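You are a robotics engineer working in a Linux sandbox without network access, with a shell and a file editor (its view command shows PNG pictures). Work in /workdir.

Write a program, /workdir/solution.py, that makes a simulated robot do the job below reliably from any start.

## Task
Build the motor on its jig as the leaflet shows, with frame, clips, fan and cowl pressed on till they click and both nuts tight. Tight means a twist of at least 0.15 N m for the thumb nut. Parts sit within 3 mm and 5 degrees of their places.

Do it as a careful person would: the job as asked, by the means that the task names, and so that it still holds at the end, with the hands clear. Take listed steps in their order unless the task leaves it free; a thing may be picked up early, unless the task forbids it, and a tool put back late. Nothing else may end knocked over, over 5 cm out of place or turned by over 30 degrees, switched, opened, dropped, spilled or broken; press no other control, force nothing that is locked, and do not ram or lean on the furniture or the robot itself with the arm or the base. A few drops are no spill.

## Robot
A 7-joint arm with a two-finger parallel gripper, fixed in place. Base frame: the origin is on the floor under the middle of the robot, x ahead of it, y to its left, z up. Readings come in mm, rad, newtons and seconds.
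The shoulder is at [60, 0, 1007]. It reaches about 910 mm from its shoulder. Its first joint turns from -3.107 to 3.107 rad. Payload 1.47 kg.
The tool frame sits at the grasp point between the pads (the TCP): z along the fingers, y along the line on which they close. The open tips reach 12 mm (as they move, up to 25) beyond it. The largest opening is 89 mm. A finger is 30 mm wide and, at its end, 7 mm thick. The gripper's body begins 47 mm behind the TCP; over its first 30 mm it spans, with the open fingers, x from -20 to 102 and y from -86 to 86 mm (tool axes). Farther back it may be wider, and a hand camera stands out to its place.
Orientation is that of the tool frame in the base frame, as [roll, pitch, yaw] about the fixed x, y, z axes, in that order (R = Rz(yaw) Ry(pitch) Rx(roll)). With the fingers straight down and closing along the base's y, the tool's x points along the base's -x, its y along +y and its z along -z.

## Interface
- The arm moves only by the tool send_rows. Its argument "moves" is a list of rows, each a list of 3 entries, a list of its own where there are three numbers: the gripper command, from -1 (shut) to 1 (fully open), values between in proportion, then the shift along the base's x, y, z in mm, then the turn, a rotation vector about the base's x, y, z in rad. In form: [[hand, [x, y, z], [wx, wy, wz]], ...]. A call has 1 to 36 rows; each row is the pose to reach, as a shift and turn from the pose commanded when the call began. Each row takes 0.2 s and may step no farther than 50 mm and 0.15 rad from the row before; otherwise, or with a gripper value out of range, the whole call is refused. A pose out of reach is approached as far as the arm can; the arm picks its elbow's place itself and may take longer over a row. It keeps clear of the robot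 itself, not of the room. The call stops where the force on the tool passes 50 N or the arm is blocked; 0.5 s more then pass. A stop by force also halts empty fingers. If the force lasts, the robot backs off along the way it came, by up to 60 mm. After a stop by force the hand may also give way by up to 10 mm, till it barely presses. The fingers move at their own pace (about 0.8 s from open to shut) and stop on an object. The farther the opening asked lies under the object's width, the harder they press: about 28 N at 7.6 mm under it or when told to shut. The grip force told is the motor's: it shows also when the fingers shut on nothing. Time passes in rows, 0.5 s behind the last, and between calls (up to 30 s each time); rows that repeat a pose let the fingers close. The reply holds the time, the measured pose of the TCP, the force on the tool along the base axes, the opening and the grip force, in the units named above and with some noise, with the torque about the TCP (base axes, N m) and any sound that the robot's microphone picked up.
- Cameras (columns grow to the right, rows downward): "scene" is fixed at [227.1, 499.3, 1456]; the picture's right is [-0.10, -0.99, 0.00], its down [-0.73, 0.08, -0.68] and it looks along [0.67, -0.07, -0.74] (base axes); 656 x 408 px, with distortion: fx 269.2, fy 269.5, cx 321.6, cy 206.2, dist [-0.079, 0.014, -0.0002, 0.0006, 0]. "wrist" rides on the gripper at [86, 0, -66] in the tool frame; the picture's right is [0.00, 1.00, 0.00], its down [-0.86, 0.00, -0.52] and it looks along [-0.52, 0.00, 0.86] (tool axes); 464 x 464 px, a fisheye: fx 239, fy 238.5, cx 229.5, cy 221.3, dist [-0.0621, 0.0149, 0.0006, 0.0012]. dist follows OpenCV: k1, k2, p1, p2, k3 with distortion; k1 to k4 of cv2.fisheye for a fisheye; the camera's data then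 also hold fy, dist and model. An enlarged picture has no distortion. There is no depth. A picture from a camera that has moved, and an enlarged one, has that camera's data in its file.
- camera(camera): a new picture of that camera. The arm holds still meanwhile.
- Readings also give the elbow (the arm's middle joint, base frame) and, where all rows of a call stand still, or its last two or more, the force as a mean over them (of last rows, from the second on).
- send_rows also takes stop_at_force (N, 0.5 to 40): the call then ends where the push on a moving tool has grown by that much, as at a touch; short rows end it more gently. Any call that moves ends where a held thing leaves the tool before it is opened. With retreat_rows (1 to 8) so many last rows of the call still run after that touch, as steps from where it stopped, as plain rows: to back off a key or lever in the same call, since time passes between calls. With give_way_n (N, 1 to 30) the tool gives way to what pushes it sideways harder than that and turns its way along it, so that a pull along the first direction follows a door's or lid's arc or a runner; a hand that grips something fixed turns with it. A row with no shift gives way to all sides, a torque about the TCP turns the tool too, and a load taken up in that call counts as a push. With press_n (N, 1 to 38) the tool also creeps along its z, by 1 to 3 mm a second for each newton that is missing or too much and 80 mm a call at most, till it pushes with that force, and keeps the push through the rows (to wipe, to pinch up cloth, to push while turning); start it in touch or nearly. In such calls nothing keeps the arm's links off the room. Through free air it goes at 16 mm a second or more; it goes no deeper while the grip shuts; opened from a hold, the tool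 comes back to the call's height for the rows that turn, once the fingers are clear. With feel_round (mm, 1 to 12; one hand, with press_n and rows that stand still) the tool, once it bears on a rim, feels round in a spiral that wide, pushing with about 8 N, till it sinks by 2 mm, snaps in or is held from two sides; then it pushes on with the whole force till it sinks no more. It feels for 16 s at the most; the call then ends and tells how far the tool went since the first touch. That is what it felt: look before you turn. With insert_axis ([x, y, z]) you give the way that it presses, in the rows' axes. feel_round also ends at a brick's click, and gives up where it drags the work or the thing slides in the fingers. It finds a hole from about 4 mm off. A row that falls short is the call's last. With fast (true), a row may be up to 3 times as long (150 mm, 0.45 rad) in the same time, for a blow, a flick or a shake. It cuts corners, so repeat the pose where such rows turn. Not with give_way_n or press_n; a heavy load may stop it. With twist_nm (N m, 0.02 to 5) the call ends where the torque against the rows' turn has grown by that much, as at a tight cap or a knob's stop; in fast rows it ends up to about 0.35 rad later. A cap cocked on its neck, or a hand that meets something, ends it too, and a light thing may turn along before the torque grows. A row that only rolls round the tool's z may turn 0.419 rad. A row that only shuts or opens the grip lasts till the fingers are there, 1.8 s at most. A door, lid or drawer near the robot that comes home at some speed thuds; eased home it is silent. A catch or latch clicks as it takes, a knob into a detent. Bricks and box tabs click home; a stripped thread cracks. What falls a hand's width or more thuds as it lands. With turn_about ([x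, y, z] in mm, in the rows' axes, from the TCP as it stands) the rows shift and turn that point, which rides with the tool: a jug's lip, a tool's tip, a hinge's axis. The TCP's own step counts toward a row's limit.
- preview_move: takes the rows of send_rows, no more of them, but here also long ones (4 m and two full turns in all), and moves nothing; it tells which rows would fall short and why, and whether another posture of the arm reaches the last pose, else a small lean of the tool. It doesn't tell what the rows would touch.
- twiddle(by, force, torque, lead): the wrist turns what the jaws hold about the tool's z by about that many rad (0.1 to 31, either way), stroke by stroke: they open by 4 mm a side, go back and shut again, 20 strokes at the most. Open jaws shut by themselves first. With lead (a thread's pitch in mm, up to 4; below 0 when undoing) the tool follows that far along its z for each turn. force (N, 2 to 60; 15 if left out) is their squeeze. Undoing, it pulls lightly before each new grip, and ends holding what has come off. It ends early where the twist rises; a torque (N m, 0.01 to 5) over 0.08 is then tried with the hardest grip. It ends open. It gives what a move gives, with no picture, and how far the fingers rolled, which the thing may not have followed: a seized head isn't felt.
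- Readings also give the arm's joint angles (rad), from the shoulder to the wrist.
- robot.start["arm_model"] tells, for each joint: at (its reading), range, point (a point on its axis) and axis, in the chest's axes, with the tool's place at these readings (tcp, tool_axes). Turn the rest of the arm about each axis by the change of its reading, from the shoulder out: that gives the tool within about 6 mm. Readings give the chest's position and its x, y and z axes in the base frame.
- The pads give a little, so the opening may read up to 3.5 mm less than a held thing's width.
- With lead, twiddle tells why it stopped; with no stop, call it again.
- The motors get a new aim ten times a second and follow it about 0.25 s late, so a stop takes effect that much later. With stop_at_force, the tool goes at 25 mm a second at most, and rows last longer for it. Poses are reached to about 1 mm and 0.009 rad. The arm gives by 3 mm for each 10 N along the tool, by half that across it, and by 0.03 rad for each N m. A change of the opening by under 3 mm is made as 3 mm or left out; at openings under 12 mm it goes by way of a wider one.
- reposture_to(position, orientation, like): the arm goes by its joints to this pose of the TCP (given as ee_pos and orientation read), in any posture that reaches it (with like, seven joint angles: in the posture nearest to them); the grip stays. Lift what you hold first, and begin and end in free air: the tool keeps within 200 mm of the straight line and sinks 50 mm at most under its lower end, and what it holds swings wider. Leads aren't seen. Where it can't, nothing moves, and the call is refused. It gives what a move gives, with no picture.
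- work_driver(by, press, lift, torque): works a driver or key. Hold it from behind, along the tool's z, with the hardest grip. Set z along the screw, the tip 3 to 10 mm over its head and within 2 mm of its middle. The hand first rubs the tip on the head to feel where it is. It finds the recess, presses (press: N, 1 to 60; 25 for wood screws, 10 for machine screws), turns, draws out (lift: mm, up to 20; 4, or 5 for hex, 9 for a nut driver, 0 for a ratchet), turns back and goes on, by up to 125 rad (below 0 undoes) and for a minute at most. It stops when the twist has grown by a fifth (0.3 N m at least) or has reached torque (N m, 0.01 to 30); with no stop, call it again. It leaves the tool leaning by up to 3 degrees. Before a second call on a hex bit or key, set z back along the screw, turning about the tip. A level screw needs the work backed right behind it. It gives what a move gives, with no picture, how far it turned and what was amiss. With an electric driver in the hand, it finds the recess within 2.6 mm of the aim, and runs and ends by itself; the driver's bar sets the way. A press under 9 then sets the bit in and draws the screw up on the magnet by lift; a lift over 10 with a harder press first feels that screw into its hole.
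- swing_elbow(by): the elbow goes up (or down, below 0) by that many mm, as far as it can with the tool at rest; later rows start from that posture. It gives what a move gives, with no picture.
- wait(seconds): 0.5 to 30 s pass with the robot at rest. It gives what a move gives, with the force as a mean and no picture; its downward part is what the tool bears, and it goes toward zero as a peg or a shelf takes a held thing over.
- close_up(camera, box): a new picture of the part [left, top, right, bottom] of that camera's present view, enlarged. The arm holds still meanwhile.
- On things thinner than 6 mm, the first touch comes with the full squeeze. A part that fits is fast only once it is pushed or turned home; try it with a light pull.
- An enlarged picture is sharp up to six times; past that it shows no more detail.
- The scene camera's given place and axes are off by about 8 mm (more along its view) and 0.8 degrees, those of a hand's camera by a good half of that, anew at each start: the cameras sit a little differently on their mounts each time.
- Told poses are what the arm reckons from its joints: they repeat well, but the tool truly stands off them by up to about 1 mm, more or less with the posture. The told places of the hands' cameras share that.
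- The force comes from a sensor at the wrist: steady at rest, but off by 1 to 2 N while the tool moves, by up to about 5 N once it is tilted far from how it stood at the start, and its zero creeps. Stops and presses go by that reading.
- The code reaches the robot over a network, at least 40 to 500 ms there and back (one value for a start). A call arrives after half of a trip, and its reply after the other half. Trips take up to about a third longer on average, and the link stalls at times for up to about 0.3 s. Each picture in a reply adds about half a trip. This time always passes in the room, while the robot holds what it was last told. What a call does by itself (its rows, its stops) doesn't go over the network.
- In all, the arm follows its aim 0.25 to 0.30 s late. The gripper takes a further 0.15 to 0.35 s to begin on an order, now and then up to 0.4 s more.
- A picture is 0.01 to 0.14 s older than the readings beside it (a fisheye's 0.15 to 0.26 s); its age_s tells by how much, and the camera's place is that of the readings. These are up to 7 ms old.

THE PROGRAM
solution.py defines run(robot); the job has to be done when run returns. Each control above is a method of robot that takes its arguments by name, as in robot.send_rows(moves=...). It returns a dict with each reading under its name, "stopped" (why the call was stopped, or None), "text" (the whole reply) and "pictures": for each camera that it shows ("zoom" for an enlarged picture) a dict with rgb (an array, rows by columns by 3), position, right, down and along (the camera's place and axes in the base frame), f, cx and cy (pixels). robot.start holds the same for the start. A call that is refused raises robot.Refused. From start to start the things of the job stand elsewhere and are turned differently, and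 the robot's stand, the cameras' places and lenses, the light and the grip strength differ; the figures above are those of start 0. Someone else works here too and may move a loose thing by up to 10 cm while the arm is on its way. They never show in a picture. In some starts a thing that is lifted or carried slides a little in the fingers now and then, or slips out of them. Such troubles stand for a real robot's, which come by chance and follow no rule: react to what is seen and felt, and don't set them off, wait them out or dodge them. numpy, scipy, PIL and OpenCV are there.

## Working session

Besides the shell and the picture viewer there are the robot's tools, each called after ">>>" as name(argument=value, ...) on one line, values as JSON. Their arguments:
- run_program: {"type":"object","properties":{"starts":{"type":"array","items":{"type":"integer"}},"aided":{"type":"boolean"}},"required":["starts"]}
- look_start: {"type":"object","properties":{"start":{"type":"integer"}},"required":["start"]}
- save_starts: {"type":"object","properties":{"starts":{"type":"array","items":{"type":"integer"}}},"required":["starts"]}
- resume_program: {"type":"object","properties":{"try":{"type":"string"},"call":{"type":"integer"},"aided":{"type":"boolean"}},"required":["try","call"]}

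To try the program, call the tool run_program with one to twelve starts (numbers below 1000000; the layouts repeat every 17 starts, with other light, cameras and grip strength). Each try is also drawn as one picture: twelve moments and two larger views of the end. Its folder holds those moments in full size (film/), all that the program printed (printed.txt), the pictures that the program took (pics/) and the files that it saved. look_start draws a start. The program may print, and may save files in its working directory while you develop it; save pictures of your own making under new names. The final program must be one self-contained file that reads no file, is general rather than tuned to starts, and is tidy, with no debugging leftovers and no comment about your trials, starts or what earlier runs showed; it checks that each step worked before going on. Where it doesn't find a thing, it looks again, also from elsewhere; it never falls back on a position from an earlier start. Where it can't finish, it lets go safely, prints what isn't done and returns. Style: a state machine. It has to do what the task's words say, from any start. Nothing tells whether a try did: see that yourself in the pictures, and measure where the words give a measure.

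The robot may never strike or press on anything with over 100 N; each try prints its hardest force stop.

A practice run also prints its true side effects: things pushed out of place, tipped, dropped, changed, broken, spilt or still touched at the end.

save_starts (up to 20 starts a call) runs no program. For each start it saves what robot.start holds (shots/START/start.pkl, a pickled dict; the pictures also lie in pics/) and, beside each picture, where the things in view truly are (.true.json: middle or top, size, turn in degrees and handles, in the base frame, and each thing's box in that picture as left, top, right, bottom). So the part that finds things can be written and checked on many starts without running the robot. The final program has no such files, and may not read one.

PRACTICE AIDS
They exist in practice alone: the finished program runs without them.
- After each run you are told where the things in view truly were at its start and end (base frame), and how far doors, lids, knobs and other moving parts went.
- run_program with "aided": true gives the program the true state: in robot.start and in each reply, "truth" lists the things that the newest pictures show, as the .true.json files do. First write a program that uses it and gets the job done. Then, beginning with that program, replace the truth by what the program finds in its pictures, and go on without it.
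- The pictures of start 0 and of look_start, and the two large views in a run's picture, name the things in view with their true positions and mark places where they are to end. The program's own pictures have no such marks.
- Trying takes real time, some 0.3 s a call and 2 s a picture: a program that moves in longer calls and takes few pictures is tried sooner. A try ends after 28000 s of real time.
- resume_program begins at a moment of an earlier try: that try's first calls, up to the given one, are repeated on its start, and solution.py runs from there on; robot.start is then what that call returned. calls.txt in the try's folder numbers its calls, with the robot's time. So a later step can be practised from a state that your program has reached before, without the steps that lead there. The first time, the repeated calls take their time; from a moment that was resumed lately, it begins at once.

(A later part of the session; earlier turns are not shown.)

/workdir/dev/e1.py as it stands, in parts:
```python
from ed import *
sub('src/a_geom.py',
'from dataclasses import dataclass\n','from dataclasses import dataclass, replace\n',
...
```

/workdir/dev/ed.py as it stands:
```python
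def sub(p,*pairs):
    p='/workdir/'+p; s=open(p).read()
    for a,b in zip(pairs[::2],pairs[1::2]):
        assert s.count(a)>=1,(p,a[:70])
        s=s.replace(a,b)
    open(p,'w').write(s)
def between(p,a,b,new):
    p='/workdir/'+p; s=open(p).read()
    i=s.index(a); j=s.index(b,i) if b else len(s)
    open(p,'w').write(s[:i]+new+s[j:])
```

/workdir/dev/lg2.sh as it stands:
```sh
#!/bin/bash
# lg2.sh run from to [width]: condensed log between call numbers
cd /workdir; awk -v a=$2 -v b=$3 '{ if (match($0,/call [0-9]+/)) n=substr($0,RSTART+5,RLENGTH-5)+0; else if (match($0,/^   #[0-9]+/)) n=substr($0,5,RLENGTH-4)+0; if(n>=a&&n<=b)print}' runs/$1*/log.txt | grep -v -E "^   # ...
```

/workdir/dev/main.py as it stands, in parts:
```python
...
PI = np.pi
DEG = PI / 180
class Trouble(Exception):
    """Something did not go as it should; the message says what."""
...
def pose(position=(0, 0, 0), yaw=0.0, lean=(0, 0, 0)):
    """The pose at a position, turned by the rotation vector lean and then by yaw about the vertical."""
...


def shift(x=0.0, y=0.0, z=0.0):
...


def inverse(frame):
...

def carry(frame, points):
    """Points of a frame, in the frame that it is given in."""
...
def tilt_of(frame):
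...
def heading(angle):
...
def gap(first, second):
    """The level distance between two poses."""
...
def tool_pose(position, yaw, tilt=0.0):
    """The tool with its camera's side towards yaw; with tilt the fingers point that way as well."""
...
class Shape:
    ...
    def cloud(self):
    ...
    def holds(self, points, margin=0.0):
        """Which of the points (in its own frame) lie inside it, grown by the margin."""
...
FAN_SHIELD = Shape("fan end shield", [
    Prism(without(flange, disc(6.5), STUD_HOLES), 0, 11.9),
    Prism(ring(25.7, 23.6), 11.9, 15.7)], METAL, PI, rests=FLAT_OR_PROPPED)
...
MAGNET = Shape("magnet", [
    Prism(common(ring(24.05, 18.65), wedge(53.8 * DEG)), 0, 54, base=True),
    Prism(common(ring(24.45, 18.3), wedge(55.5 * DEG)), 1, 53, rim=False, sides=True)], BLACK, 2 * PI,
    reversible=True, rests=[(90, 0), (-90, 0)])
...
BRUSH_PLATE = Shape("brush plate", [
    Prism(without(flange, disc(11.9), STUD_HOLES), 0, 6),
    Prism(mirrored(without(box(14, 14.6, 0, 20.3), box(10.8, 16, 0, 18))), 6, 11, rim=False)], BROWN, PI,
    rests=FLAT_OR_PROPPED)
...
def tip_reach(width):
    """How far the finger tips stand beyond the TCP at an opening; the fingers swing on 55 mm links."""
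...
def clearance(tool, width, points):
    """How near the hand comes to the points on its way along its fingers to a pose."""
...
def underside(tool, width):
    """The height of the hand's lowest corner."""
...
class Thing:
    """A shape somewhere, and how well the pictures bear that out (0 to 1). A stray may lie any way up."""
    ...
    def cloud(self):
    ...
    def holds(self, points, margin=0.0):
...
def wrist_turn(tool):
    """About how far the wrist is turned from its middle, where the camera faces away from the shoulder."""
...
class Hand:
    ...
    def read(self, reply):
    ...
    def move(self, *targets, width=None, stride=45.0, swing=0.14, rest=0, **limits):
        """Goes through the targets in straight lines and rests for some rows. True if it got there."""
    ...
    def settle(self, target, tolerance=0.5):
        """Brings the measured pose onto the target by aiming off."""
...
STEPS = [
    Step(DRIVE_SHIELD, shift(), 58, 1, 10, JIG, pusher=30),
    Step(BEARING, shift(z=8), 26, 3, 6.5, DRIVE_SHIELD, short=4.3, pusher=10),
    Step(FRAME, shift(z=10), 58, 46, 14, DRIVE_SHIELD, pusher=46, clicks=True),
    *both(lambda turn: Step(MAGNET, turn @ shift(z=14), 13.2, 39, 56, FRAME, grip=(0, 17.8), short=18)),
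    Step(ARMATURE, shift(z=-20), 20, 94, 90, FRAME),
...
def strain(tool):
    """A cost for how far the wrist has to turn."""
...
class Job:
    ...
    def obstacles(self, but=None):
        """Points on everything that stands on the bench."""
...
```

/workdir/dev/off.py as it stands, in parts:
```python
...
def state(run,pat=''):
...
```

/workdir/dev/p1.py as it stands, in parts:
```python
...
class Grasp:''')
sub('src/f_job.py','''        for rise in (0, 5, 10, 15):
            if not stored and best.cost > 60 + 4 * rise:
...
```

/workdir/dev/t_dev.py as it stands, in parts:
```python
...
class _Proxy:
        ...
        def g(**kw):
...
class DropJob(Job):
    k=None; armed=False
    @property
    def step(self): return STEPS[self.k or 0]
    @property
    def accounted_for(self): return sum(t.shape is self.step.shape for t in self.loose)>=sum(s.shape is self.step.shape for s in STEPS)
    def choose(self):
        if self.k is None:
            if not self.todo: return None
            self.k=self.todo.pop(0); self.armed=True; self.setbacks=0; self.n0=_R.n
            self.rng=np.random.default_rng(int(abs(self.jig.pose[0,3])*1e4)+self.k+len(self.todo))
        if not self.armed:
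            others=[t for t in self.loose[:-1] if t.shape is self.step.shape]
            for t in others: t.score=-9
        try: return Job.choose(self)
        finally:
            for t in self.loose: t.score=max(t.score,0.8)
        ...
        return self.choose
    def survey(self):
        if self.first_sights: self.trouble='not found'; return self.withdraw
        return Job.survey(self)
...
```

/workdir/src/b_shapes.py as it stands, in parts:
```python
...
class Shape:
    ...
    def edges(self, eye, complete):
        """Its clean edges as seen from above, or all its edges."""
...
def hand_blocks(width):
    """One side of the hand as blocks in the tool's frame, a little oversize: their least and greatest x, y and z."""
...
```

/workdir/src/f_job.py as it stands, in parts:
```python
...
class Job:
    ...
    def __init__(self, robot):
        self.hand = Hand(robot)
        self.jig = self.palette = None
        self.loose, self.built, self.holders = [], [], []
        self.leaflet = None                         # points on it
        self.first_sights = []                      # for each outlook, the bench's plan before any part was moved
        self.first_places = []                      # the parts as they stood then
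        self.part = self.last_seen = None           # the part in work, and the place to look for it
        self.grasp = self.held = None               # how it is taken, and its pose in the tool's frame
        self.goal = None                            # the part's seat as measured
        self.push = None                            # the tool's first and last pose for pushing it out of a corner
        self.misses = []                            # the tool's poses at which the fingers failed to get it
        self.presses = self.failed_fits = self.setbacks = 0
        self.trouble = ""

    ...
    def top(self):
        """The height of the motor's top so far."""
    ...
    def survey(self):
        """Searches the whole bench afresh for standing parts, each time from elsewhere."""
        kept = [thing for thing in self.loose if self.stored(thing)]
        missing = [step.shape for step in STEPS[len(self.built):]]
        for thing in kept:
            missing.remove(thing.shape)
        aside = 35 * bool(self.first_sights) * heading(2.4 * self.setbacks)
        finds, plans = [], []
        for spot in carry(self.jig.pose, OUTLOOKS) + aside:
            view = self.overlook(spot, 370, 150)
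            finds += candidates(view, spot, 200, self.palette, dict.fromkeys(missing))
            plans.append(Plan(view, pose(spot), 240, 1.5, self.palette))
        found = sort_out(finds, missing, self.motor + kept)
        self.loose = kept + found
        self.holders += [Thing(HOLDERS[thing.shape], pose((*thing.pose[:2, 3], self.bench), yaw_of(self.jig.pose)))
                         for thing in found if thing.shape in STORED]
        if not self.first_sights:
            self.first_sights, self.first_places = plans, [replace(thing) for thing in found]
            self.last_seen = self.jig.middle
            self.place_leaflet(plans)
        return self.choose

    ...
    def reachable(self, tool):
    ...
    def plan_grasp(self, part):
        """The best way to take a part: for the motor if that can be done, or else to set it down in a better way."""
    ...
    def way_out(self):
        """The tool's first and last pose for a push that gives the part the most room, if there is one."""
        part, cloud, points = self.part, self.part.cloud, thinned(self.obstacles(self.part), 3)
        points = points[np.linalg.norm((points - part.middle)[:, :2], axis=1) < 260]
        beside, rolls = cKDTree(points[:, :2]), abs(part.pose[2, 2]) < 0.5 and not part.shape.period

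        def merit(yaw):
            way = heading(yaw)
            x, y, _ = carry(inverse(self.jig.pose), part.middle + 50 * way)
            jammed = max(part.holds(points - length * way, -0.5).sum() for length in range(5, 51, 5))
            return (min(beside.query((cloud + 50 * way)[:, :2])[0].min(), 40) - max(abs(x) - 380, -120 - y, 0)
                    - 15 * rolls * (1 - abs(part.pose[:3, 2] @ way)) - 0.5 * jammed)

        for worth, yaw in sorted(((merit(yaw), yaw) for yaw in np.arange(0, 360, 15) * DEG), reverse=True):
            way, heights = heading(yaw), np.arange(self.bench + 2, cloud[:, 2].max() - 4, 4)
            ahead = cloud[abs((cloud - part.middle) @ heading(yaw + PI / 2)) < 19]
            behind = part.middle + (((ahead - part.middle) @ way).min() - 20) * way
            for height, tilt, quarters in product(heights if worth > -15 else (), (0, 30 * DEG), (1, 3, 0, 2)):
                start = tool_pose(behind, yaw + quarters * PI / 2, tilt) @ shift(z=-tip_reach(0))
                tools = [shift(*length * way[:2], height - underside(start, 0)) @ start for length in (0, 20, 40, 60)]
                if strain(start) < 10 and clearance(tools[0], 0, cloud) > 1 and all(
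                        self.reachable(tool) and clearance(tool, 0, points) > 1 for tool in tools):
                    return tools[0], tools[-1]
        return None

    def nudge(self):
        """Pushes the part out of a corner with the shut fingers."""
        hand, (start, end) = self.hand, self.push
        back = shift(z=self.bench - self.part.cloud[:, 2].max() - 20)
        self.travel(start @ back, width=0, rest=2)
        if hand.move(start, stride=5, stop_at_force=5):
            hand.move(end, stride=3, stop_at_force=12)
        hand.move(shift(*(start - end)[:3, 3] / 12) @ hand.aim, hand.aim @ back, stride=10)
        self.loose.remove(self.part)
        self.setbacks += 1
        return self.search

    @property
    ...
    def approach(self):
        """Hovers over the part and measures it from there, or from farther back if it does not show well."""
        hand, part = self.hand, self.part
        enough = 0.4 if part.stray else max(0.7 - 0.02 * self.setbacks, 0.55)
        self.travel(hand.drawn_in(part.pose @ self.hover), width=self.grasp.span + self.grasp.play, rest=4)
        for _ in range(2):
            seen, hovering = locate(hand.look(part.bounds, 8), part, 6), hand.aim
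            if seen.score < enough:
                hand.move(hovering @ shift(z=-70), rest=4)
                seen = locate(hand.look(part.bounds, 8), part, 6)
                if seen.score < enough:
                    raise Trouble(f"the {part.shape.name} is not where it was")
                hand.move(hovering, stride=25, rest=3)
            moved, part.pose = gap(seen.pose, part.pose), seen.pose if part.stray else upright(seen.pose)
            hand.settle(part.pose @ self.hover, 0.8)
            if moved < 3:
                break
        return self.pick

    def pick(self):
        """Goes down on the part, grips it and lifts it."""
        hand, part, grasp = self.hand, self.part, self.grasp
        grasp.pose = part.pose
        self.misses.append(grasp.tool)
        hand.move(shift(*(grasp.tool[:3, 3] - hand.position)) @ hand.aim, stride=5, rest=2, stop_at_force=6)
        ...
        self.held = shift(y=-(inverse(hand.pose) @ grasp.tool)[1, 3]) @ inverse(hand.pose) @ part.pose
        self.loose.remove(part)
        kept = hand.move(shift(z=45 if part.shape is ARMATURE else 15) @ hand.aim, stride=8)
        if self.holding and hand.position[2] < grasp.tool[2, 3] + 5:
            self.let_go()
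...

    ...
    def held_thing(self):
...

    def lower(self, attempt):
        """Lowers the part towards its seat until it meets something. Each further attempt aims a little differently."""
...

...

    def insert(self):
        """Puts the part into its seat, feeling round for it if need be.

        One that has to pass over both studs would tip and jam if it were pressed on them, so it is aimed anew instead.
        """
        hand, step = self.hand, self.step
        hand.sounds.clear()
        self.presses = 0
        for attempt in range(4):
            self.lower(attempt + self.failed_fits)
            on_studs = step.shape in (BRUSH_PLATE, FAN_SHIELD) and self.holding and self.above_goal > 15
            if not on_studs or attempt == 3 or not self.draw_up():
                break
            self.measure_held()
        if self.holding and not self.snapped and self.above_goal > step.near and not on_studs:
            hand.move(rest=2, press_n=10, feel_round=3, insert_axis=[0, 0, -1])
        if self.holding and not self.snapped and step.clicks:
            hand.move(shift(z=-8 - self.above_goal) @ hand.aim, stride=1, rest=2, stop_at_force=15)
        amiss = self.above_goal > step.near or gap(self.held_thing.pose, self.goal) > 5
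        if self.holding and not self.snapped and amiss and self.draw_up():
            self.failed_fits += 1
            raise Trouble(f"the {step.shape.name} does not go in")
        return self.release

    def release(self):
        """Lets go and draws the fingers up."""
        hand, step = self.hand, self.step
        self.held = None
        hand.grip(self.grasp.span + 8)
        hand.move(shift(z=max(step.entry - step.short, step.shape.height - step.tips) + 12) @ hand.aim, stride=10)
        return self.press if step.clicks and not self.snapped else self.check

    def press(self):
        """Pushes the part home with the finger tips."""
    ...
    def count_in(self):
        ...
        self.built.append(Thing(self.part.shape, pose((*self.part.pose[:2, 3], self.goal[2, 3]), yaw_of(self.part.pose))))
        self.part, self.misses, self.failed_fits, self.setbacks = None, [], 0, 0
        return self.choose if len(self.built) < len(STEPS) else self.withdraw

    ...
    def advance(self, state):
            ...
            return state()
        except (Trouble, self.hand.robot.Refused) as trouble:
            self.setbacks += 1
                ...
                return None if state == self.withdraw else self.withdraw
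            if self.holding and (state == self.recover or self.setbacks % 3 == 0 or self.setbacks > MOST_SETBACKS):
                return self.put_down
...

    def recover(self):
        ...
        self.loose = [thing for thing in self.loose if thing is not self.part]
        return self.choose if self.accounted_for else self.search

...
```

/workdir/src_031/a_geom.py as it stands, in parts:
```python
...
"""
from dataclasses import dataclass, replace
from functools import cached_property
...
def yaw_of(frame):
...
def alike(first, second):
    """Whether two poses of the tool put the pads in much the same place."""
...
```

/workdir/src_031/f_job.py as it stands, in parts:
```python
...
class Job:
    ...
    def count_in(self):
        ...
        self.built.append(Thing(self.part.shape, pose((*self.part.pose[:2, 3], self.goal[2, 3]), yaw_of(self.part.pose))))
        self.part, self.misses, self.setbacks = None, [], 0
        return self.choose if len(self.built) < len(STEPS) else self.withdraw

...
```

View /workdir/pics/m.png

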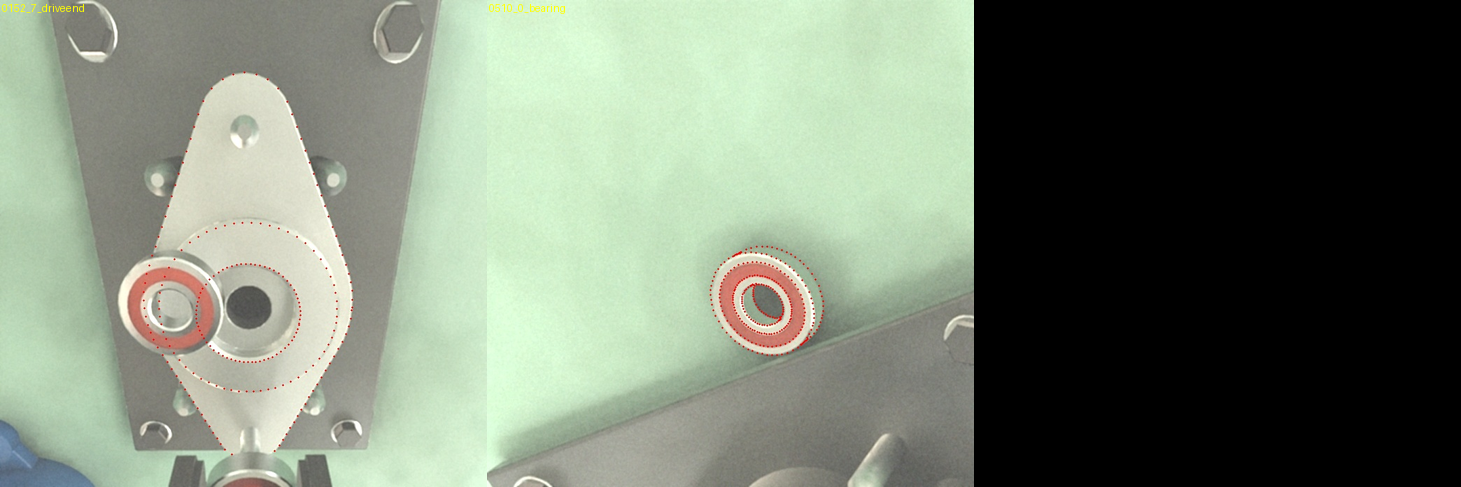

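```bash
cd /workdir; dev/lg2.sh 032_start60 194 272 200 | grep -v -E "slip|insert|check|count_in" | cut -c1-150; echo ...;  dev/lg2.sh 032_start60 338 500 200 | grep -v -E "slip|insert|check|count_in"| cut -c1-150 | head -60
```

```text
== 7 brush bring call 195 real 347
!! TEST DROP at row 11 of 25
!! SETBACK bring the brush was lost or held up on the way
== 7 brush search call 198 real 353
 identify at [125.3 -2.34 -33.74] 5s [0.8, 0.79, 0.79, 0.77, 0.72, 0.72, 0.7, 0.7] tilt 1 bottom -0.2
 fit 0204_4_brush s0.61 n110 J[125.7 -4.17 -34.14] yaw174.8 up[-0.35 -0.46]
 grasp at [593.13 -2.14 771.87] wrist 77 tilt 0 room 26 cost 12 span 10.0
 fit 0206_5_brush s0.93 n110 J[ 185.42 -190.15 -33.78] yaw33.1 up[-0.03 -0.01]
 #209 7 {'stop': 6} t473 p[ 180.5 -182.6 -2.2] F[0.2 0.5 0.5] w22.0
== 7 brush bring call 211 real 398
 fit 0213_6_brush s1.00 n30 J[ 0.39 -26.23 133.79] yaw-0.2 up[ 0.17 -2.24]
 fit 0214_7_brushpla s0.74 n176 J[-0.4 0.77 69.81] yaw-0.2 up[-0. -0.08]
 #216 6 {'stop': 5} t490 p[ 0.6 28.5 107.7] F[0.2 0.5 0.8] w10.1 stopped in row 6:
 fit 0224_9_brush s0.58 n50 J[-0.45 18.01 74.5 ] yaw-0.3 up[-1.13 0.83]
 fit 0224_1_brush s0.86 n100 J[ 0.22 18.46 76.5 ] yaw0.2 up[0.44 1.01]
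 grasp at [685.23 156.39 765.25] wrist -64 tilt 0 room 14 cost 42 span 14.5 TURN to 0 slant 0 drop 0.0
 fit 0226_2_brush s0.56 n104 J[125.89 -4.18 -33.57] yaw175.7 up[-0.02 -0.01]
 fit 0228_3_brush s0.68 n106 J[125.73 -4.39 -33.87] yaw176.2 up[-0.08 0.02]
!! SETBACK approach the brush is not where it was
== 8 brush search call 229 real 464
 identify at [125.3 -2.34 -33.74] 7s [0.83, 0.83, 0.82, 0.81, 0.81, 0.81, 0.77, 0.76] tilt 1 bottom 0.2
 fit 0235_5_brush s0.77 n109 J[125.67 -4.09 -33.66] yaw174.2 up[-0.28 -1.02]
 grasp at [685.2 156.41 765.25] wrist -65 tilt 0 room 14 cost 40 span 14.5 TURN to 0 slant 0 drop 0.0
 fit 0237_6_brush s0.61 n106 J[125.9 -4.56 -33.62] yaw176.1 up[-0.03 0. ]
 fit 0239_7_brush s0.67 n102 J[125.35 -4.12 -33.87] yaw174.3 up[-0.01 0.01]
!! SETBACK approach the brush is not where it was
== 8 brush search call 240 real 531
 identify at [125.3 -2.34 -33.74] 9s [0.95, 0.95, 0.95, 0.94, 0.83, 0.82, 0.76, 0.76] tilt 1 bottom -1.0
 fit 0246_9_brush s0.76 n109 J[125.64 -4.71 -34.91] yaw175.2 up[ 0.24 -0.85]
 grasp at [684.86 156.09 765.25] wrist -64 tilt 0 room 15 cost 38 span 14.5 TURN to 0 slant 0 drop 0.0
 fit 0248_0_brush s0.59 n103 J[126.02 -4.26 -33.55] yaw175.8 up[-0.03 -0.01]
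 fit 0250_1_brush s0.84 n103 J[125.85 -4.26 -33.75] yaw175.4 up[-0.1 0.02]
 #252 8 {'stop': 6} t624 p[134.3 -4.9 -7.4] F[-0.1 0.1 0.5] w26.2
== 8 brush set_down call 254 real 581
 fit 0256_2_brush s0.65 n48 J[-139.26 -119.41 -22.75] yaw-172.6 up[-2.42 -0.2 ]
 fit 0256_3_brush s0.98 n48 J[-140.3 -119.53 -23.98] yaw-172.8 up[-3.79 -0.34]
 #261 5 {'stop': 4} t650 p[-129.1 -118.4 -7.4] F[0.4 0.2 0.5] w14.7 stopped in row 5:
 grasp at [405.26 262.05 771.63] wrist 15 tilt 0 room 46 cost 1 span 10.0
 fit 0265_4_brush s0.82 n97 J[-138.3 -119.02 -33.74] yaw-172.0 up[-0.02 -0.01]
 #268 7 {'stop': 6} t665 p[-136.8 -127.1 -2.1] F[0.1 0.4 0.6] w20.6
== 8 brush bring call 270 real 608
!! TEST DROP at row 8 of 26
!! SETBACK bring the brush was lost or held up on the way
...
 #338 6 {'stop': 5} t846 p[ -0.2 24.5 106.7] F[0.2 0.2 0.6] w19.2 stopped in row 6:
 #339 12 {'stop': 15} t850 p[ 0.2 25.5 106.2] F[-3.6 -1.8 13.5] w19.2
== 9 clip press call 341 real 763
 #343 12 {'stop': 4} t858 p[ -0. 23.7 118.8] F[0.1 0.4 1. ] w0.0 stopped in row 12
 #344 10 {'pres': 24} t861 p[ 0.9 27. 117.6] F[-4.6 -1.8 24.5] w0.0 heard: snap
 fit 0351_3_clip s0.73 n92 J[-0.11 21.35 75.8 ] yaw-0.2 up[0.3 0.55]
 fit 0351_5_clip s0.73 n92 J[-0.11 21.35 75.82] yaw-0.2 up[0.29 0.56]
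 grasp at [632. 174.96 778.91] wrist -66 tilt 20 room 4 cost 48 span 12.8 TURN to 0 slant 20 drop 0.0
 fit 0353_6_clip s0.68 n138 J[ 54.67 -27.52 -23.48] yaw176.2 up[ 0.06 -0.04]
 fit 0355_7_clip s0.69 n154 J[ 53.27 -27.7 -24.03] yaw175.8 up[0.11 0.01]
!! SETBACK approach the clip is not where it was
== 10 clip search call 356 real 808
 identify at [ 48.96 -30. -33.74] 7s [0.85, 0.76, 0.71, 0.67, 0.65, 0.63, 0.63, 0.63] tilt 1 bottom 9.4
 fit 0362_9_clip s0.76 n157 J[ 54.05 -27.58 -24.52] yaw176.1 up[ 0.43 -0.29]
 grasp at [631.7 175.14 778.45] wrist -66 tilt 20 room 4 cost 50 span 12.8 TURN to 0 slant 20 drop 0.0
 fit 0364_0_clip s0.67 n138 J[ 54.33 -27.52 -23.93] yaw176.1 up[ 0.07 -0.03]
 fit 0366_1_clip s0.66 n153 J[ 52.96 -27.71 -24.49] yaw175.7 up[0.11 0. ]
!! SETBACK approach the clip is not where it was
== 10 clip search call 367 real 856
 identify at [ 48.96 -30. -33.74] 3s [0.5, 0.43, 0.42, 0.31, 0.3, 0.28, 0.25, 0.2] tilt 25 bottom -16.5
 fit 0373_3_clip s0.00 n0 J[ 47.31 -31.26 -46.54] yaw173.3 up[23.66 -2.94]
 identify at [ 30.93 -24.71 -33.74] 3s [0.48, 0.2, 0.0, 0.0, 0.0, 0.0, 0.0, 0.0] tilt 0 bottom 0.3
 fit 0377_5_clip s0.00 n0 J[ 32.45 -20.61 -33.74] yaw65.3 up[0. 0.]
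 identify at [ 66.99 -24.68 -33.74] 9s [0.86, 0.75, 0.65, 0.64, 0.62, 0.61, 0.56, 0.56] tilt 87 bottom -0.2
 fit 0381_7_clip s0.48 n10 J[ 77.86 -28.92 -27.79] yaw-90.4 up[-57.23 0.37]
 identify at [266.37 101.89 -33.74] 5s [0.4, 0.4, 0.39, 0.39, 0.39, 0.38, 0.3, 0.3] tilt 1 bottom 0.1
 fit 0387_9_clip s0.18 n144 J[268.23 115.36 -33.75] yaw-179.6 up[ 0.34 -1.34]
 identify at [284.4 107.21 -33.74] 5s [0.43, 0.41, 0.4, 0.37, 0.33, 0.33, 0.32, 0.32] tilt 162 bottom 6.9
 fit 0391_1_clip s0.29 n200 J[287.31 98.36 -8.06] yaw116.5 up[ 7.69 -15.78]
 identify at [ 61.56 -7.86 -33.74] 5s [1.0, 0.8, 0.78, 0.73, 0.7, 0.58, 0.57, 0.5] tilt 89 bottom -3.5
 fit 0397_3_clip s0.40 n42 J[ 68.04 -25.9 -30.65] yaw-179.7 up[-0.25 57.29]
 identify at [-345.41 52.68 -33.74] 4s [0.5, 0.49, 0.49, 0.49, 0.48, 0.46, 0.41, 0.37] tilt 89 bottom 0.5
 fit 0405_5_clip s0.34 n152 J[-354.35 51.48 -23.85] yaw139.3 up[-0.1 57.29]
 identify at [333.03 105.99 -33.74] 5s [0.5, 0.49, 0.49, 0.48, 0.47, 0.46, 0.43, 0.42] tilt 90 bottom -0.1
 fit 0415_7_clip s0.34 n143 J[351.22 115.26 -24.24] yaw-96.0 up[-57.29 0.04]
 identify at [314.99 113.4 -33.74] 6s [0.53, 0.5, 0.45, 0.43, 0.4, 0.37, 0.36, 0.35] tilt 98 bottom -0.9
 fit 0419_9_clip s0.37 n173 J[312.79 121.93 -23.06] yaw104.4 up[ -0.16 -56.79]
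== 10 clip survey call 427 real 955
bearing 0.80 [804. 158.] | fan 0.89 [537. 107.] | thumb n 0.85 [809. -26.] | fan end 0.84 [477. 365.] | sleeve 0.84 [661. -37.] | thumb n 0.83 [714. 2
!! SETBACK choose no clip is to be had
== 10 clip search call 452 real 985
 identify at [ 48.96 -30. -33.74] 6s [0.85, 0.84, 0.82, 0.8, 0.79, 0.78, 0.74, 0.73] tilt 1 bottom 10.3
 fit 0458_1_clip s0.79 n142 J[ 54.22 -27.31 -23.52] yaw175.7 up[ 0.57 -0.76]
 grasp at [631.88 175.1 779.45] wrist -66 tilt 20 room 5 cost 47 span 12.8 TURN to 0 slant 20 drop 0.0
 fit 0460_2_clip s0.72 n124 J[ 55.61 -27.67 -23.13] yaw175.8 up[ 0.02 -0.06]
 #464 7 {'stop': 6} t1190 p[ 83.3 -29.8 6.3] F[0.6 0.2 0.8] w24.8
== 10 clip set_down call 466 real 1029
 fit 0468_3_clip s1.00 n54 J[158.61 -99.58 -22.44] yaw172.7 up[-0.99 -0.02]
 #470 5 {'stop': 4} t1204 p[ 189.5 -103.6 -4.4] F[-0.4 0.1 3.9] w12.9
 grasp at [634.07 68.74 768.77] wrist 30 tilt 0 room 24 cost 1 span 19.0
 fit 0474_4_clip s0.87 n141 J[159.5 -99.21 -34.22] yaw171.8 up[-0.03 -0.05]
 #476 8 {'stop': 6} t1218 p[ 158.9 -102.6 -4.9] F[-0.2 0.4 0.4] w31.1
== 10 clip bring call 478 real 1042
 fit 0480_5_clip s0.94 n90 J[ -1.26 -64.9 134.32] yaw179.4 up[-0.33 -0.53]
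 fit 0481_6_brushpla s0.64 n170 J[-0.04 1.22 69.66] yaw-0.3 up[-0.07 -0.01]
 #486 6 {'stop': 5} t1239 p[ 0. -22.6 106.7] F[-0.3 0.5 0.5] w19.2 stopped in row 6:
 #487 12 {'stop': 15} t1242 p[ 0.2 -22.2 106.6] F[-1.4 -0.2 1.6] w19.2 stopped in row 11
== 10 clip press call 489 real 1059
 #491 12 {'stop': 4} t1250 p[ -0.3 -21.9 118.9] F[-0.3 0.4 1.3] w0.0 stopped in row 12
 #492 10 {'pres': 24} t1253 p[ 0.1 -21.5 117.5] F[-10.3 -3.8 23.6] w0.0 heard: snap
```

```bash
cd /workdir; dev/lg2.sh 032_start62 225 270 200 | grep -v -E "slip|insert|check|count_in" | cut -c1-150; echo ...;  dev/lg2.sh 032_start63 292 378 200 | grep -v -E "slip|insert|check|count_in"| cut -c1-150 | head -60
```

```text
== 7 brush bring call 226 real 412
!! TEST DROP at row 13 of 28
!! SETBACK bring the brush was lost or held up on the way
== 7 brush search call 229 real 417
 identify at [ 97.97 -61.56 -33.07] 8s [0.83, 0.79, 0.79, 0.76, 0.74, 0.74, 0.74, 0.74] tilt 89 bottom 1.1
 fit 0235_1_brush s0.71 n109 J[105.73 -64.13 -28.01] yaw164.8 up[-55.7 13.42]
 grasp at [526.17 164.76 772.7 ] wrist -146 tilt 0 room 11 cost 22 span 10.0
 fit 0237_2_brush s0.00 n81 J[ 7.32 -101.78 -33.07] yaw-171.7 up[0. 0.]
 fit 0239_3_brush s0.00 n102 J[ 16.34 -99.14 -33.07] yaw-171.7 up[0. 0.]
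!! SETBACK approach the brush is not where it was
== 7 brush search call 240 real 439
 identify at [ -74.03 -119.8 -33.07] 10s [0.91, 0.91, 0.91, 0.89, 0.84, 0.83, 0.83, 0.83] tilt 1 bottom 0.6
 fit 0246_5_brush s0.81 n109 J[ -69.16 -121.58 -33.3 ] yaw-178.5 up[ 0.46 -0.85]
 grasp at [452.01 211.38 771.78] wrist -162 tilt 0 room 43 cost 48 span 10.0
 fit 0249_6_brush s0.91 n101 J[ -69.19 -121.19 -33.7 ] yaw-178.2 up[0.01 0.02]
 #251 7 {'stop': 6} t602 p[ -68.7 -129.2 -2.2] F[ 0. -0.5 -0.6] w22.0
== 7 brush bring call 253 real 468
 #254 31 t610 p[ -62.5 -119. 22.2] F[-0.3 -0.4 -0.8] w0.0 stopped in row 5: the held thing left the tool
!! SETBACK bring the brush was lost or held up on the way
== 7 brush search call 256 real 477
 identify at [ -66.44 -117.52 -33.07] 13s [0.94, 0.94, 0.89, 0.89, 0.87, 0.86, 0.85, 0.78] tilt 0 bottom 2.0
 fit 0262_8_brush s0.77 n109 J[ -67.8 -117.93 -31.96] yaw-174.0 up[ 0.05 -0.35]
 grasp at [456.05 212.57 773.82] wrist -157 tilt 0 room 34 cost 42 span 10.0
 fit 0264_9_brush s1.00 n103 J[ -67.96 -119.33 -32.11] yaw-172.8 up[0. 0.02]
 #267 7 {'stop': 6} t649 p[ -67. -128.4 0.4] F[-0.2 -0.1 -0.9] w21.6
== 7 brush bring call 269 real 508
...
 #296 6 {'stop': 6} t640 p[ 137.2 -121.1 -3.6] F[-0.1 -0.9 0.9] w22.4
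== 8 brush set_down call 298 real 515
 #299 36 t650 p[-141.3 -127.8 28.9] F[0.3 0.5 0.7] w0.0 stopped in row 20: the held thing left the tool
!! SETBACK set_down the brush was lost or held up on the way
== 8 brush search call 301 real 524
 identify at [-109. -124.27 -33.63] 6s [1.0, 0.99, 0.99, 0.98, 0.98, 0.98, 0.98, 0.97] tilt 1 bottom 0.8
 fit 0307_9_brush s0.80 n110 J[-107.58 -124.9 -33.1 ] yaw102.9 up[-0.33 -0.73]
 grasp at [422.27 246.88 771.81] wrist -67 tilt 0 room 34 cost 3 span 10.0
 fit 0309_0_brush s0.91 n97 J[-108.46 -125.41 -33.82] yaw103.8 up[0. 0.]
 #312 7 {'stop': 6} t678 p[-117.3 -127.5 -2.2] F[0. 0.5 1.1] w21.6
== 8 brush bring call 314 real 542
 fit 0316_1_brush s0.96 n69 J[ -0.1 -61.6 134.25] yaw179.7 up[-0.11 -0.37]
 fit 0317_2_brushpla s0.70 n199 J[ 0.13 0.5 69.83] yaw-0.4 up[-0.01 0. ]
 #320 6 {'stop': 5} t695 p[ 0.6 -26.5 109. ] F[-0.4 0.1 1.7] w10.0 stopped in row 6:
 fit 0328_4_brush s0.76 n100 J[ -0.25 -17.27 75.89] yaw179.1 up[ 0.52 -0.41]
 fit 0328_6_brush s0.73 n100 J[ -0.25 -17.35 75.88] yaw179.2 up[ 0.51 -0.13]
 grasp at [686.85 91.2 769.41] wrist 3 tilt 0 room 10 cost 4 span 19.0
 fit 0330_7_clip s0.77 n141 J[180.06 -51.63 -33.75] yaw-33.1 up[ 0. -0.05]
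 #332 8 {'stop': 6} t717 p[181.5 -49. 0.3] F[-0.3 -0.1 1.4] w30.8 stopped in row 7:
!! SETBACK pick the fingers met something on their way to the clip
== 9 clip search call 333 real 564
 identify at [148.69 -27.69 -33.63] 7s [0.89, 0.89, 0.88, 0.87, 0.86, 0.86, 0.86, 0.86] tilt 0 bottom -0.2
 fit 0339_9_clip s0.75 n140 J[148.96 -26.06 -34.14] yaw170.4 up[ 0.08 -0.23]
 grasp at [682.99 132.1 768.95] wrist 23 tilt 0 room 12 cost 6 span 19.0
 fit 0341_0_clip s0.94 n143 J[149.17 -26.58 -34.1 ] yaw-9.8 up[ 0. -0.06]
 #342 8 {'stop': 6} t740 p[149.3 -23.5 -5.1] F[-0.3 0.2 0.5] w31.2
== 9 clip bring call 344 real 582
 fit 0346_1_clip s0.91 n91 J[ 0.78 -24.44 133.78] yaw-0.6 up[-0.15 -0.4 ]
 fit 0347_2_brushpla s0.83 n167 J[ 0.06 0.5 69.68] yaw-0.4 up[-0.04 -0. ]
 #350 6 {'stop': 5} t758 p[ 0.4 24.8 106.2] F[-0.3 -0.3 1.7] w19.2 stopped in row 6:
 #351 11 {'stop': 15} t761 p[ 0.7 26. 105.9] F[-3.7 -2.3 13.3] w19.2
== 9 clip press call 353 real 602
 #355 12 {'stop': 4} t770 p[ 1.3 24.3 118.8] F[-0.2 -0.3 1.5] w0.0 stopped in row 12
 #356 10 {'pres': 24} t773 p[ 2.4 27.3 117.4] F[-4.8 -2.1 24.8] w0.0 heard: snap
 fit 0363_4_clip s0.73 n101 J[-0. 21.54 76.82] yaw-0.5 up[ 0.16 -0.02]
 fit 0363_6_clip s0.73 n101 J[-0. 21.54 76.82] yaw-0.5 up[ 0.16 -0.02]
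 grasp at [595.76 143.35 769.31] wrist -152 tilt 0 room 2 cost 44 span 19.0
 fit 0365_7_clip s0.00 n140 J[ 72.39 -78.91 -33.65] yaw3.8 up[0. 0.]
 fit 0367_8_clip s0.00 n149 J[ 79.28 -78.37 -33.65] yaw-2.2 up[0. 0.]
!! SETBACK approach the clip is not where it was
== 10 clip search call 368 real 618
 identify at [180.56 -53.09 -33.63] 7s [0.9, 0.87, 0.87, 0.83, 0.83, 0.79, 0.76, 0.76] tilt 1 bottom 0.1
 fit 0374_0_clip s0.75 n144 J[179.73 -51.71 -33.73] yaw147.2 up[0.85 0.57]
 grasp at [681.16 89.84 768.95] wrist 4 tilt 0 room 10 cost 8 span 19.0
 fit 0376_1_clip s0.89 n141 J[179.79 -51.82 -34.09] yaw146.9 up[-0.01 -0.05]
```

```bash
cd /workdir/dev; cat > /tmp/e4.py <<'E'
from ed import *
between('src/f_job.py','    def lower(self, attempt):','    def release(self):','''    def insert(self):
        """Lowers the part into its seat, feeling round for it if need be. After failures it aims a little differently.

        A part that lands on both studs would tip and jam if it were pressed, so it is only lifted and measured anew.
        """
        hand, step = self.hand, self.step
        aside = 0.9 * (self.fumbles > 1) * heading(2.4 * self.setbacks)
        turn = 2.5 * DEG * (step.shape is MAGNET) * (0, 1, -1)[self.fumbles % 3]
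        start = shift(*aside[:2], step.entry + 4) @ self.goal @ pose(yaw=turn) @ inverse(self.held)
        hand.sounds.clear()
        self.presses = 0
        if not hand.move(shift(z=hand.aim[2, 3] - start[2, 3]) @ start, start, stride=25, rest=3):
            raise Trouble(f"the {step.shape.name} did not get over its seat")
        hand.settle(start)
        hand.move(shift(z=step.short - 1.5 - self.above_goal) @ hand.aim, stride=4, rest=1, stop_at_force=5)
        on_studs = step.shape in (BRUSH_PLATE, FAN_SHIELD) and self.above_goal > 15
        if self.holding and not self.snapped and self.above_goal > step.near and not on_studs:
            hand.move(rest=2, press_n=10, feel_round=3, insert_axis=[0, 0, -1])
        if self.holding and not self.snapped and step.clicks:
            hand.move(shift(z=-8 - self.above_goal) @ hand.aim, stride=1, rest=2, stop_at_force=15)
        amiss = self.above_goal > step.near or gap(self.held_thing.pose, self.goal) > 5
        if self.holding and not self.snapped and amiss and self.draw_up():
            raise Trouble(f"the {step.shape.name} does not go in")
        return self.release

    def draw_up(self):
        """Eases off and lifts the part from what it has met. False if it sticks there."""
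        hand = self.hand
        hand.move(shift(z=0.3 * max(hand.force[2], 0) + 1) @ hand.aim, rest=1)
        rise = max(self.step.entry + 4 - self.above_goal, 2)
        return hand.move(shift(z=rise) @ hand.aim, stride=2, rest=3, stop_at_force=5) or not self.holding

''')
sub('src/f_job.py','        self.presses = self.failed_fits = self.setbacks = 0\n','''        self.presses = 0                            # on the part since it was put in
        self.setbacks = self.fumbles = 0            # in this step, and with this grip
''',
 'self.part, self.misses, self.failed_fits, self.setbacks = None, [], 0, 0','self.part, self.misses, self.setbacks = None, [], 0',
 '''            self.setbacks += 1
            self.trouble = str(trouble)
''','''            self.setbacks, self.fumbles, self.trouble = self.setbacks + 1, self.fumbles + 1, str(trouble)
''','self.setbacks % 3 == 0 or','self.fumbles > 3 or',
 '''        self.loose.remove(part)
        kept =''','''        self.loose.remove(part)
        self.fumbles = 0
        kept =''','max(0.7 - 0.02 * self.setbacks, 0.55)','max(0.7 - 0.04 * self.setbacks, 0.55)',
'''        def merit(yaw):
''','''        def overreach(point):
            return max(np.linalg.norm((point - self.hand.shoulder)[:2]) - 740, 0)

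        def merit(yaw):
''','''- 15 * rolls * (1 - abs(part.pose[:3, 2] @ way)) - 0.5 * jammed)''','''- 15 * rolls * (1 - abs(part.pose[:3, 2] @ way)) - 0.5 * jammed
                    - 1.5 * (overreach(part.middle + 50 * way) - overreach(part.middle)))''',
'(0, 30 * DEG), (1, 3, 0, 2))','np.radians([0, 30, 55, -20]), (1, 3, 0, 2))')
E
PYTHONPATH=. python3 /tmp/e4.py; cd ..; dev/build.sh t_dev.py; cd dev; cat > x31.py <<'E'
from off import *
for run,pat in (('032_start64','0223_6'),('032_start64','0230_6'),('032_start64','0240_6'),('032_start57','0510_13'),('032_start57','0520_13')):
    job=state(run,pat); job.misses=[]
    t=[t for t in job.loose if t.shape is job.step.shape][-1]; job.part=t; t0=time.time(); g=job.plan_grasp(t); w=job.way_out()
    J=inverse(job.jig.pose)
    print(run,pat,carry(J,t.middle),f'cost {g.cost:.0f}',w and [carry(J,p[:3,3]) for p in w],w and (180-tilt_of(w[0])/DEG,wrist_turn(w[0])/DEG),f'{time.time()-t0:.0f}s')
print(job.hand.arm_length,job.hand.hand_length,job.hand.wrist_offset)
E
python3 x31.py
```

```text
032_start64 0223_6 [298.03 100.11 -13.87] cost inf [array([321.49, 123.57,  19.01]), array([279.06,  81.14,  19.01])] (np.float64(54.999999999999986), np.float64(-7.672966077065989)) 4s
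032_start64 0230_6 [298.08  99.95 -13.29] cost inf [array([312.56, 125.03,  19.01]), array([282.56,  73.07,  19.01])] (np.float64(54.999999999999986), np.float64(6.790226795656223)) 3s
032_start64 0240_6 [296.95 139.55 -25.56] cost inf [array([348.29,  86.77,   7.01]), array([296.33, 116.77,   7.01])] (np.float64(54.999999999999986), np.float64(10.286811175944093)) 3s
032_start57 0510_13 [ 19.71  66.04 -26.  ] cost 110 None None 35s
032_start57 0520_13 [ 19.88  66.06 -26.  ] cost inf None None 41s
648.8118820672801 246.87567000000004 75.95604991426623
```

```bash
cd /workdir/dev; cat > x32.py <<'E'
from off import *
from multiprocessing import Pool
import main
run,pat,sh=sys.argv[1],sys.argv[2],getattr(main,sys.argv[3])
def go(p):
    job=state(run,pat); job.misses=[]
    on=abs(p[0])<77 and abs(p[1])<51
    t=Thing(sh,job.jig.pose@pose((*p,-25.05 if on else -34),0.7)); job.loose=[x for x in job.loose if x.shape is not sh and gap(x.pose,t.pose)>70]+[t]; job.part=t
    if job.jig.holds(t.cloud,-0.5).any(): return '   .  '
    g=job.plan_grasp(t); w=job.way_out() if g.cost>90 else None
    room=clearance(g.tool,g.span+g.play,job.obstacles(t)) if g.hold is not None else 0
    return f'{min(g.cost,999):4.0f}'+('!' if room<0 else ' ')+('p' if w else ' ')
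xs=[0,25,50,75]; ys=[130,100,80,66,38,-38,-66,-80]
with Pool(2) as P: r=P.map(go,[(x,y) for y in ys for x in xs],1)
print('    ',xs)
for i,y in enumerate(ys): print(f'{y:4d}',*r[i*len(xs):(i+1)*len(xs)])
E
OMP_NUM_THREADS=1 timeout 570 python3 x32.py 032_start57 0510_13 BEARING
```

```text
     [0, 25, 50, 75]
 130    2      8     13     18  
 100    1      1      1      2  
  80   46     48      9      3  
  66  106!   999    999     11  
  38    .    999     54     39  
 -38    .    999     45     39  
 -66  110!p  103!p   56      9  
 -80   47     47     15      4  
```

```bash
cd /workdir/dev; cat > /tmp/e5.py <<'E'
from ed import *
between('src/f_job.py','        for worth, yaw in sorted(((merit(yaw)','    def nudge(self):','''        heights, tilts = np.arange(self.bench + 2, cloud[:, 2].max() - 4, 4), np.radians([0, 30, 55, -20])
        for yaw in sorted((yaw for yaw in np.arange(0, 360, 15) * DEG if merit(yaw) > -15), key=merit, reverse=True):
            way, across = heading(yaw), heading(yaw + PI / 2)
            ahead = cloud[abs((cloud - part.middle) @ across) < 19]
            behind = part.middle + (((ahead - part.middle) @ way).min() - 20) * way
            for aside, height, tilt, quarters in product((0, 11, -11), heights, tilts, (1, 3, 0, 2)):
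                start = tool_pose(behind + aside * across, yaw + quarters * PI / 2, tilt) @ shift(z=-tip_reach(0))
                tools = [shift(*length * way[:2], height - underside(start, 0)) @ start for length in (0, 20, 40, 60)]
                if strain(start) < 10 and (not aside or quarters % 2) and clearance(tools[0], 0, cloud) > 1 and all(
                        self.reachable(tool) and clearance(tool, 0, points) > 1 for tool in tools):
                    return tools[0], tools[-1]
        return None

''')
E
PYTHONPATH=. python3 /tmp/e5.py; cd ..; dev/build.sh t_dev.py; cd dev; sed -i 's/ys=\[130,100,80,66,38,-38,-66,-80\]/ys=[66,38,-38,-66]/' x32.py; OMP_NUM_THREADS=1 timeout 570 python3 x32.py 032_start57 0510_13 BEARING
```

```text
     [0, 25, 50, 75]
  66  106!   999    999 p   11  
  38    .    999     54     39  
 -38    .    999 p   45     39  
 -66  110!p  103!p   56      9  
```

```bash
cd /workdir; sed -i 's/np.radians(\[0, 30, 55, -20\])/np.radians([0, 30, 55, -10])/' src/f_job.py; dev/build.sh t_dev.py; cd dev; sed -i 's/ys=\[66,38,-38,-66\]/ys=[66,38]/' x32.py; OMP_NUM_THREADS=1 timeout 570 python3 x32.py 032_start57 0510_13 BEARING; python3 - <<'E'
from off import *
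for r in ('032_start57','032_start58','032_start59','032_start60','032_start62'):
    job=state(r); p=carry(inverse(job.jig.pose),job.leaflet); p=p[(abs(p[:,0])<1)&(p[:,2]<-30)]; print(r,p)
E
```

```text
     [0, 25, 50, 75]
  66  106!p  999    999 p   11  
  38    .    999     54     39  
032_start57 [[ -0.35 211.91 -33.82]]
032_start58 [[  0.14 184.02 -33.46]]
032_start59 [[ -0.49 207.41 -33.56]]
032_start60 [[ -0.3  200.06 -33.74]]
032_start62 [[  0.43 180.48 -33.07]]
```

```bash
cd /workdir; awk 'length>120{print FILENAME":"FNR": "length": "$0}' src/*.py; python3 - <<'E'
import ast,re
s=open('/workdir/dev/main.py').read(); t=ast.parse(s)
names=set()
for n in ast.walk(t):
    if isinstance(n,(ast.FunctionDef,ast.ClassDef)): names.add(n.name)
    if isinstance(n,ast.Name) and isinstance(n.ctx,ast.Store): names.add(n.id)
    if isinstance(n,ast.Attribute) and isinstance(n.ctx,ast.Store): names.add(n.attr)
    if isinstance(n,ast.alias): names.add(n.asname or n.name)
    if isinstance(n,ast.arg): names.add(n.arg)
print([n for n in names if len(re.findall(r'\b'+n+r'\b',s))<2])
for f in ast.walk(t):
    if isinstance(f,ast.FunctionDef):
        st={n.id for n in ast.walk(f) if isinstance(n,ast.Name) and isinstance(n.ctx,ast.Store)}|{a.arg for a in f.args.args}
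        ld={n.id for n in ast.walk(f) if isinstance(n,ast.Name) and isinstance(n.ctx,ast.Load)}
        u=st-ld-{'_','self'}
        if u: print(f.name,u)
E
python3 -m pyflakes dev/main.py 2>&1 | head
```

```text
src/b_shapes.py:57: 121:     """An outline drawn out from foot to top. From above, its top rim, its sides and its base may show as clean edges."""
src/b_shapes.py:329: 122:     return min(np.c_[low[:2] - local[:, :2], local - high].max(1).min(initial=np.inf) for low, high in hand_blocks(width))
src/f_job.py:186: 121:         eye, tilt = np.r_[spot[:2], self.bench + height] + 60 * heading(bearing) + aside * heading(bearing + PI / 2), 0.0
src/f_job.py:291: 121:                     grasp.cost += (strain(grasp.tool) + 2 * max(8 - room, 0) + 25 * max(-room, 0) + 40 * (1 - part.score)
src/f_job.py:459: 121:         hand.move(shift(z=grasp.drop - 1.5 - self.above_goal) @ hand.aim, stride=2 + depth / 20, rest=1, stop_at_force=4)
src/f_job.py:649: 122:         self.built.append(Thing(self.part.shape, pose((*self.part.pose[:2, 3], self.goal[2, 3]), yaw_of(self.part.pose))))
src/f_job.py:696: 122:         return sum(thing.shape is shape for thing in self.loose) >= sum(s.shape is shape for s in STEPS[len(self.built):])
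src/f_job.py:707: 125:         place = next((tool for tool in places if self.reachable(tool) and clearance(tool, hand.width + 10, points) > 3), low)
[]
python3.13: No module named pyflakes
```

```bash
cd /workdir/dev; cat > /tmp/e6.py <<'E'
from ed import *
sub('src/b_shapes.py','"""An outline drawn out from foot to top. From above, its top rim, its sides and its base may show as clean edges."""',
 '"""An outline drawn out from foot to top. From above, its rim, its sides and its base may show as clean edges."""',
 '''    return min(np.c_[low[:2] - local[:, :2], local - high].max(1).min(initial=np.inf) for low, high in hand_blocks(width))''',
 '''    return min(np.c_[low[:2] - local[:, :2], local - high].max(1).min(initial=np.inf)
               for low, high in hand_blocks(width))''')
sub('src/f_job.py','''        eye, tilt = np.r_[spot[:2], self.bench + height] + 60 * heading(bearing) + aside * heading(bearing + PI / 2), 0.0
''','''        eye, tilt = carry(pose((*spot[:2], self.bench), bearing), (60, aside, height)), 0.0
''','''                    grasp.cost += (strain(grasp.tool) + 2 * max(8 - room, 0) + 25 * max(-room, 0) + 40 * (1 - part.score)
                                   + 25 * sum(alike(grasp.tool, miss) for miss in self.misses) ** 2)
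''','''                    misses = sum(alike(grasp.tool, miss) for miss in self.misses)
                    grasp.cost += (strain(grasp.tool) + 2 * max(8 - room, 0) + 25 * max(-room, 0)
                                   + 40 * (1 - part.score) + 25 * misses ** 2)
''','''        hand.move(shift(z=grasp.drop - 1.5 - self.above_goal) @ hand.aim, stride=2 + depth / 20, rest=1, stop_at_force=4)
''','''        end = shift(z=grasp.drop - 1.5 - self.above_goal) @ hand.aim
        hand.move(end, stride=2 + depth / 20, rest=1, stop_at_force=4)
''','''        self.built.append(Thing(self.part.shape, pose((*self.part.pose[:2, 3], self.goal[2, 3]), yaw_of(self.part.pose))))
''','''        place = pose((*self.part.pose[:2, 3], self.goal[2, 3]), yaw_of(self.part.pose))
        self.built.append(Thing(self.part.shape, place))
''','''    @property
    def accounted_for(self):
        """Whether the places of all loose parts of this step's kind are known."""
        shape = self.step.shape
        return sum(thing.shape is shape for thing in self.loose) >= sum(s.shape is shape for s in STEPS[len(self.built):])

''','','''        return self.choose if self.accounted_for else self.search''','''        return self.search if self.step.shape in self.lacking(self.loose) else self.choose''',
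'''        missing = [step.shape for step in STEPS[len(self.built):]]
        for thing in kept:
            missing.remove(thing.shape)
''','''        missing = self.lacking(kept)
''','''    def survey(self):''','''    def lacking(self, things):
        """The shapes of the parts that are still to be fitted and are not among the things."""
        needed = Counter(step.shape for step in STEPS[len(self.built):])
        return list((needed - Counter(thing.shape for thing in things)).elements())

    def survey(self):''',
'''        place = next((tool for tool in places if self.reachable(tool) and clearance(tool, hand.width + 10, points) > 3), low)
''','''        free = (tool for tool in places if self.reachable(tool) and clearance(tool, hand.width + 10, points) > 3)
        place = next(free, low)
''','except (Trouble, self.hand.robot.Refused) as trouble:','except (Trouble, ValueError, self.hand.robot.Refused) as trouble:')
sub('src/a_geom.py','from dataclasses import','from collections import Counter\nfrom dataclasses import')
E
PYTHONPATH=. python3 /tmp/e6.py; cd ..; dev/build.sh t_dev.py; awk 'length>120{print FILENAME":"FNR": "length": "$0}' src/*.py; echo '{"until":99,"slips":4,"seed":7,"off":[14,3]}' > dev/cfg.json; cp -r src src_033
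```

```text
(no output)
```

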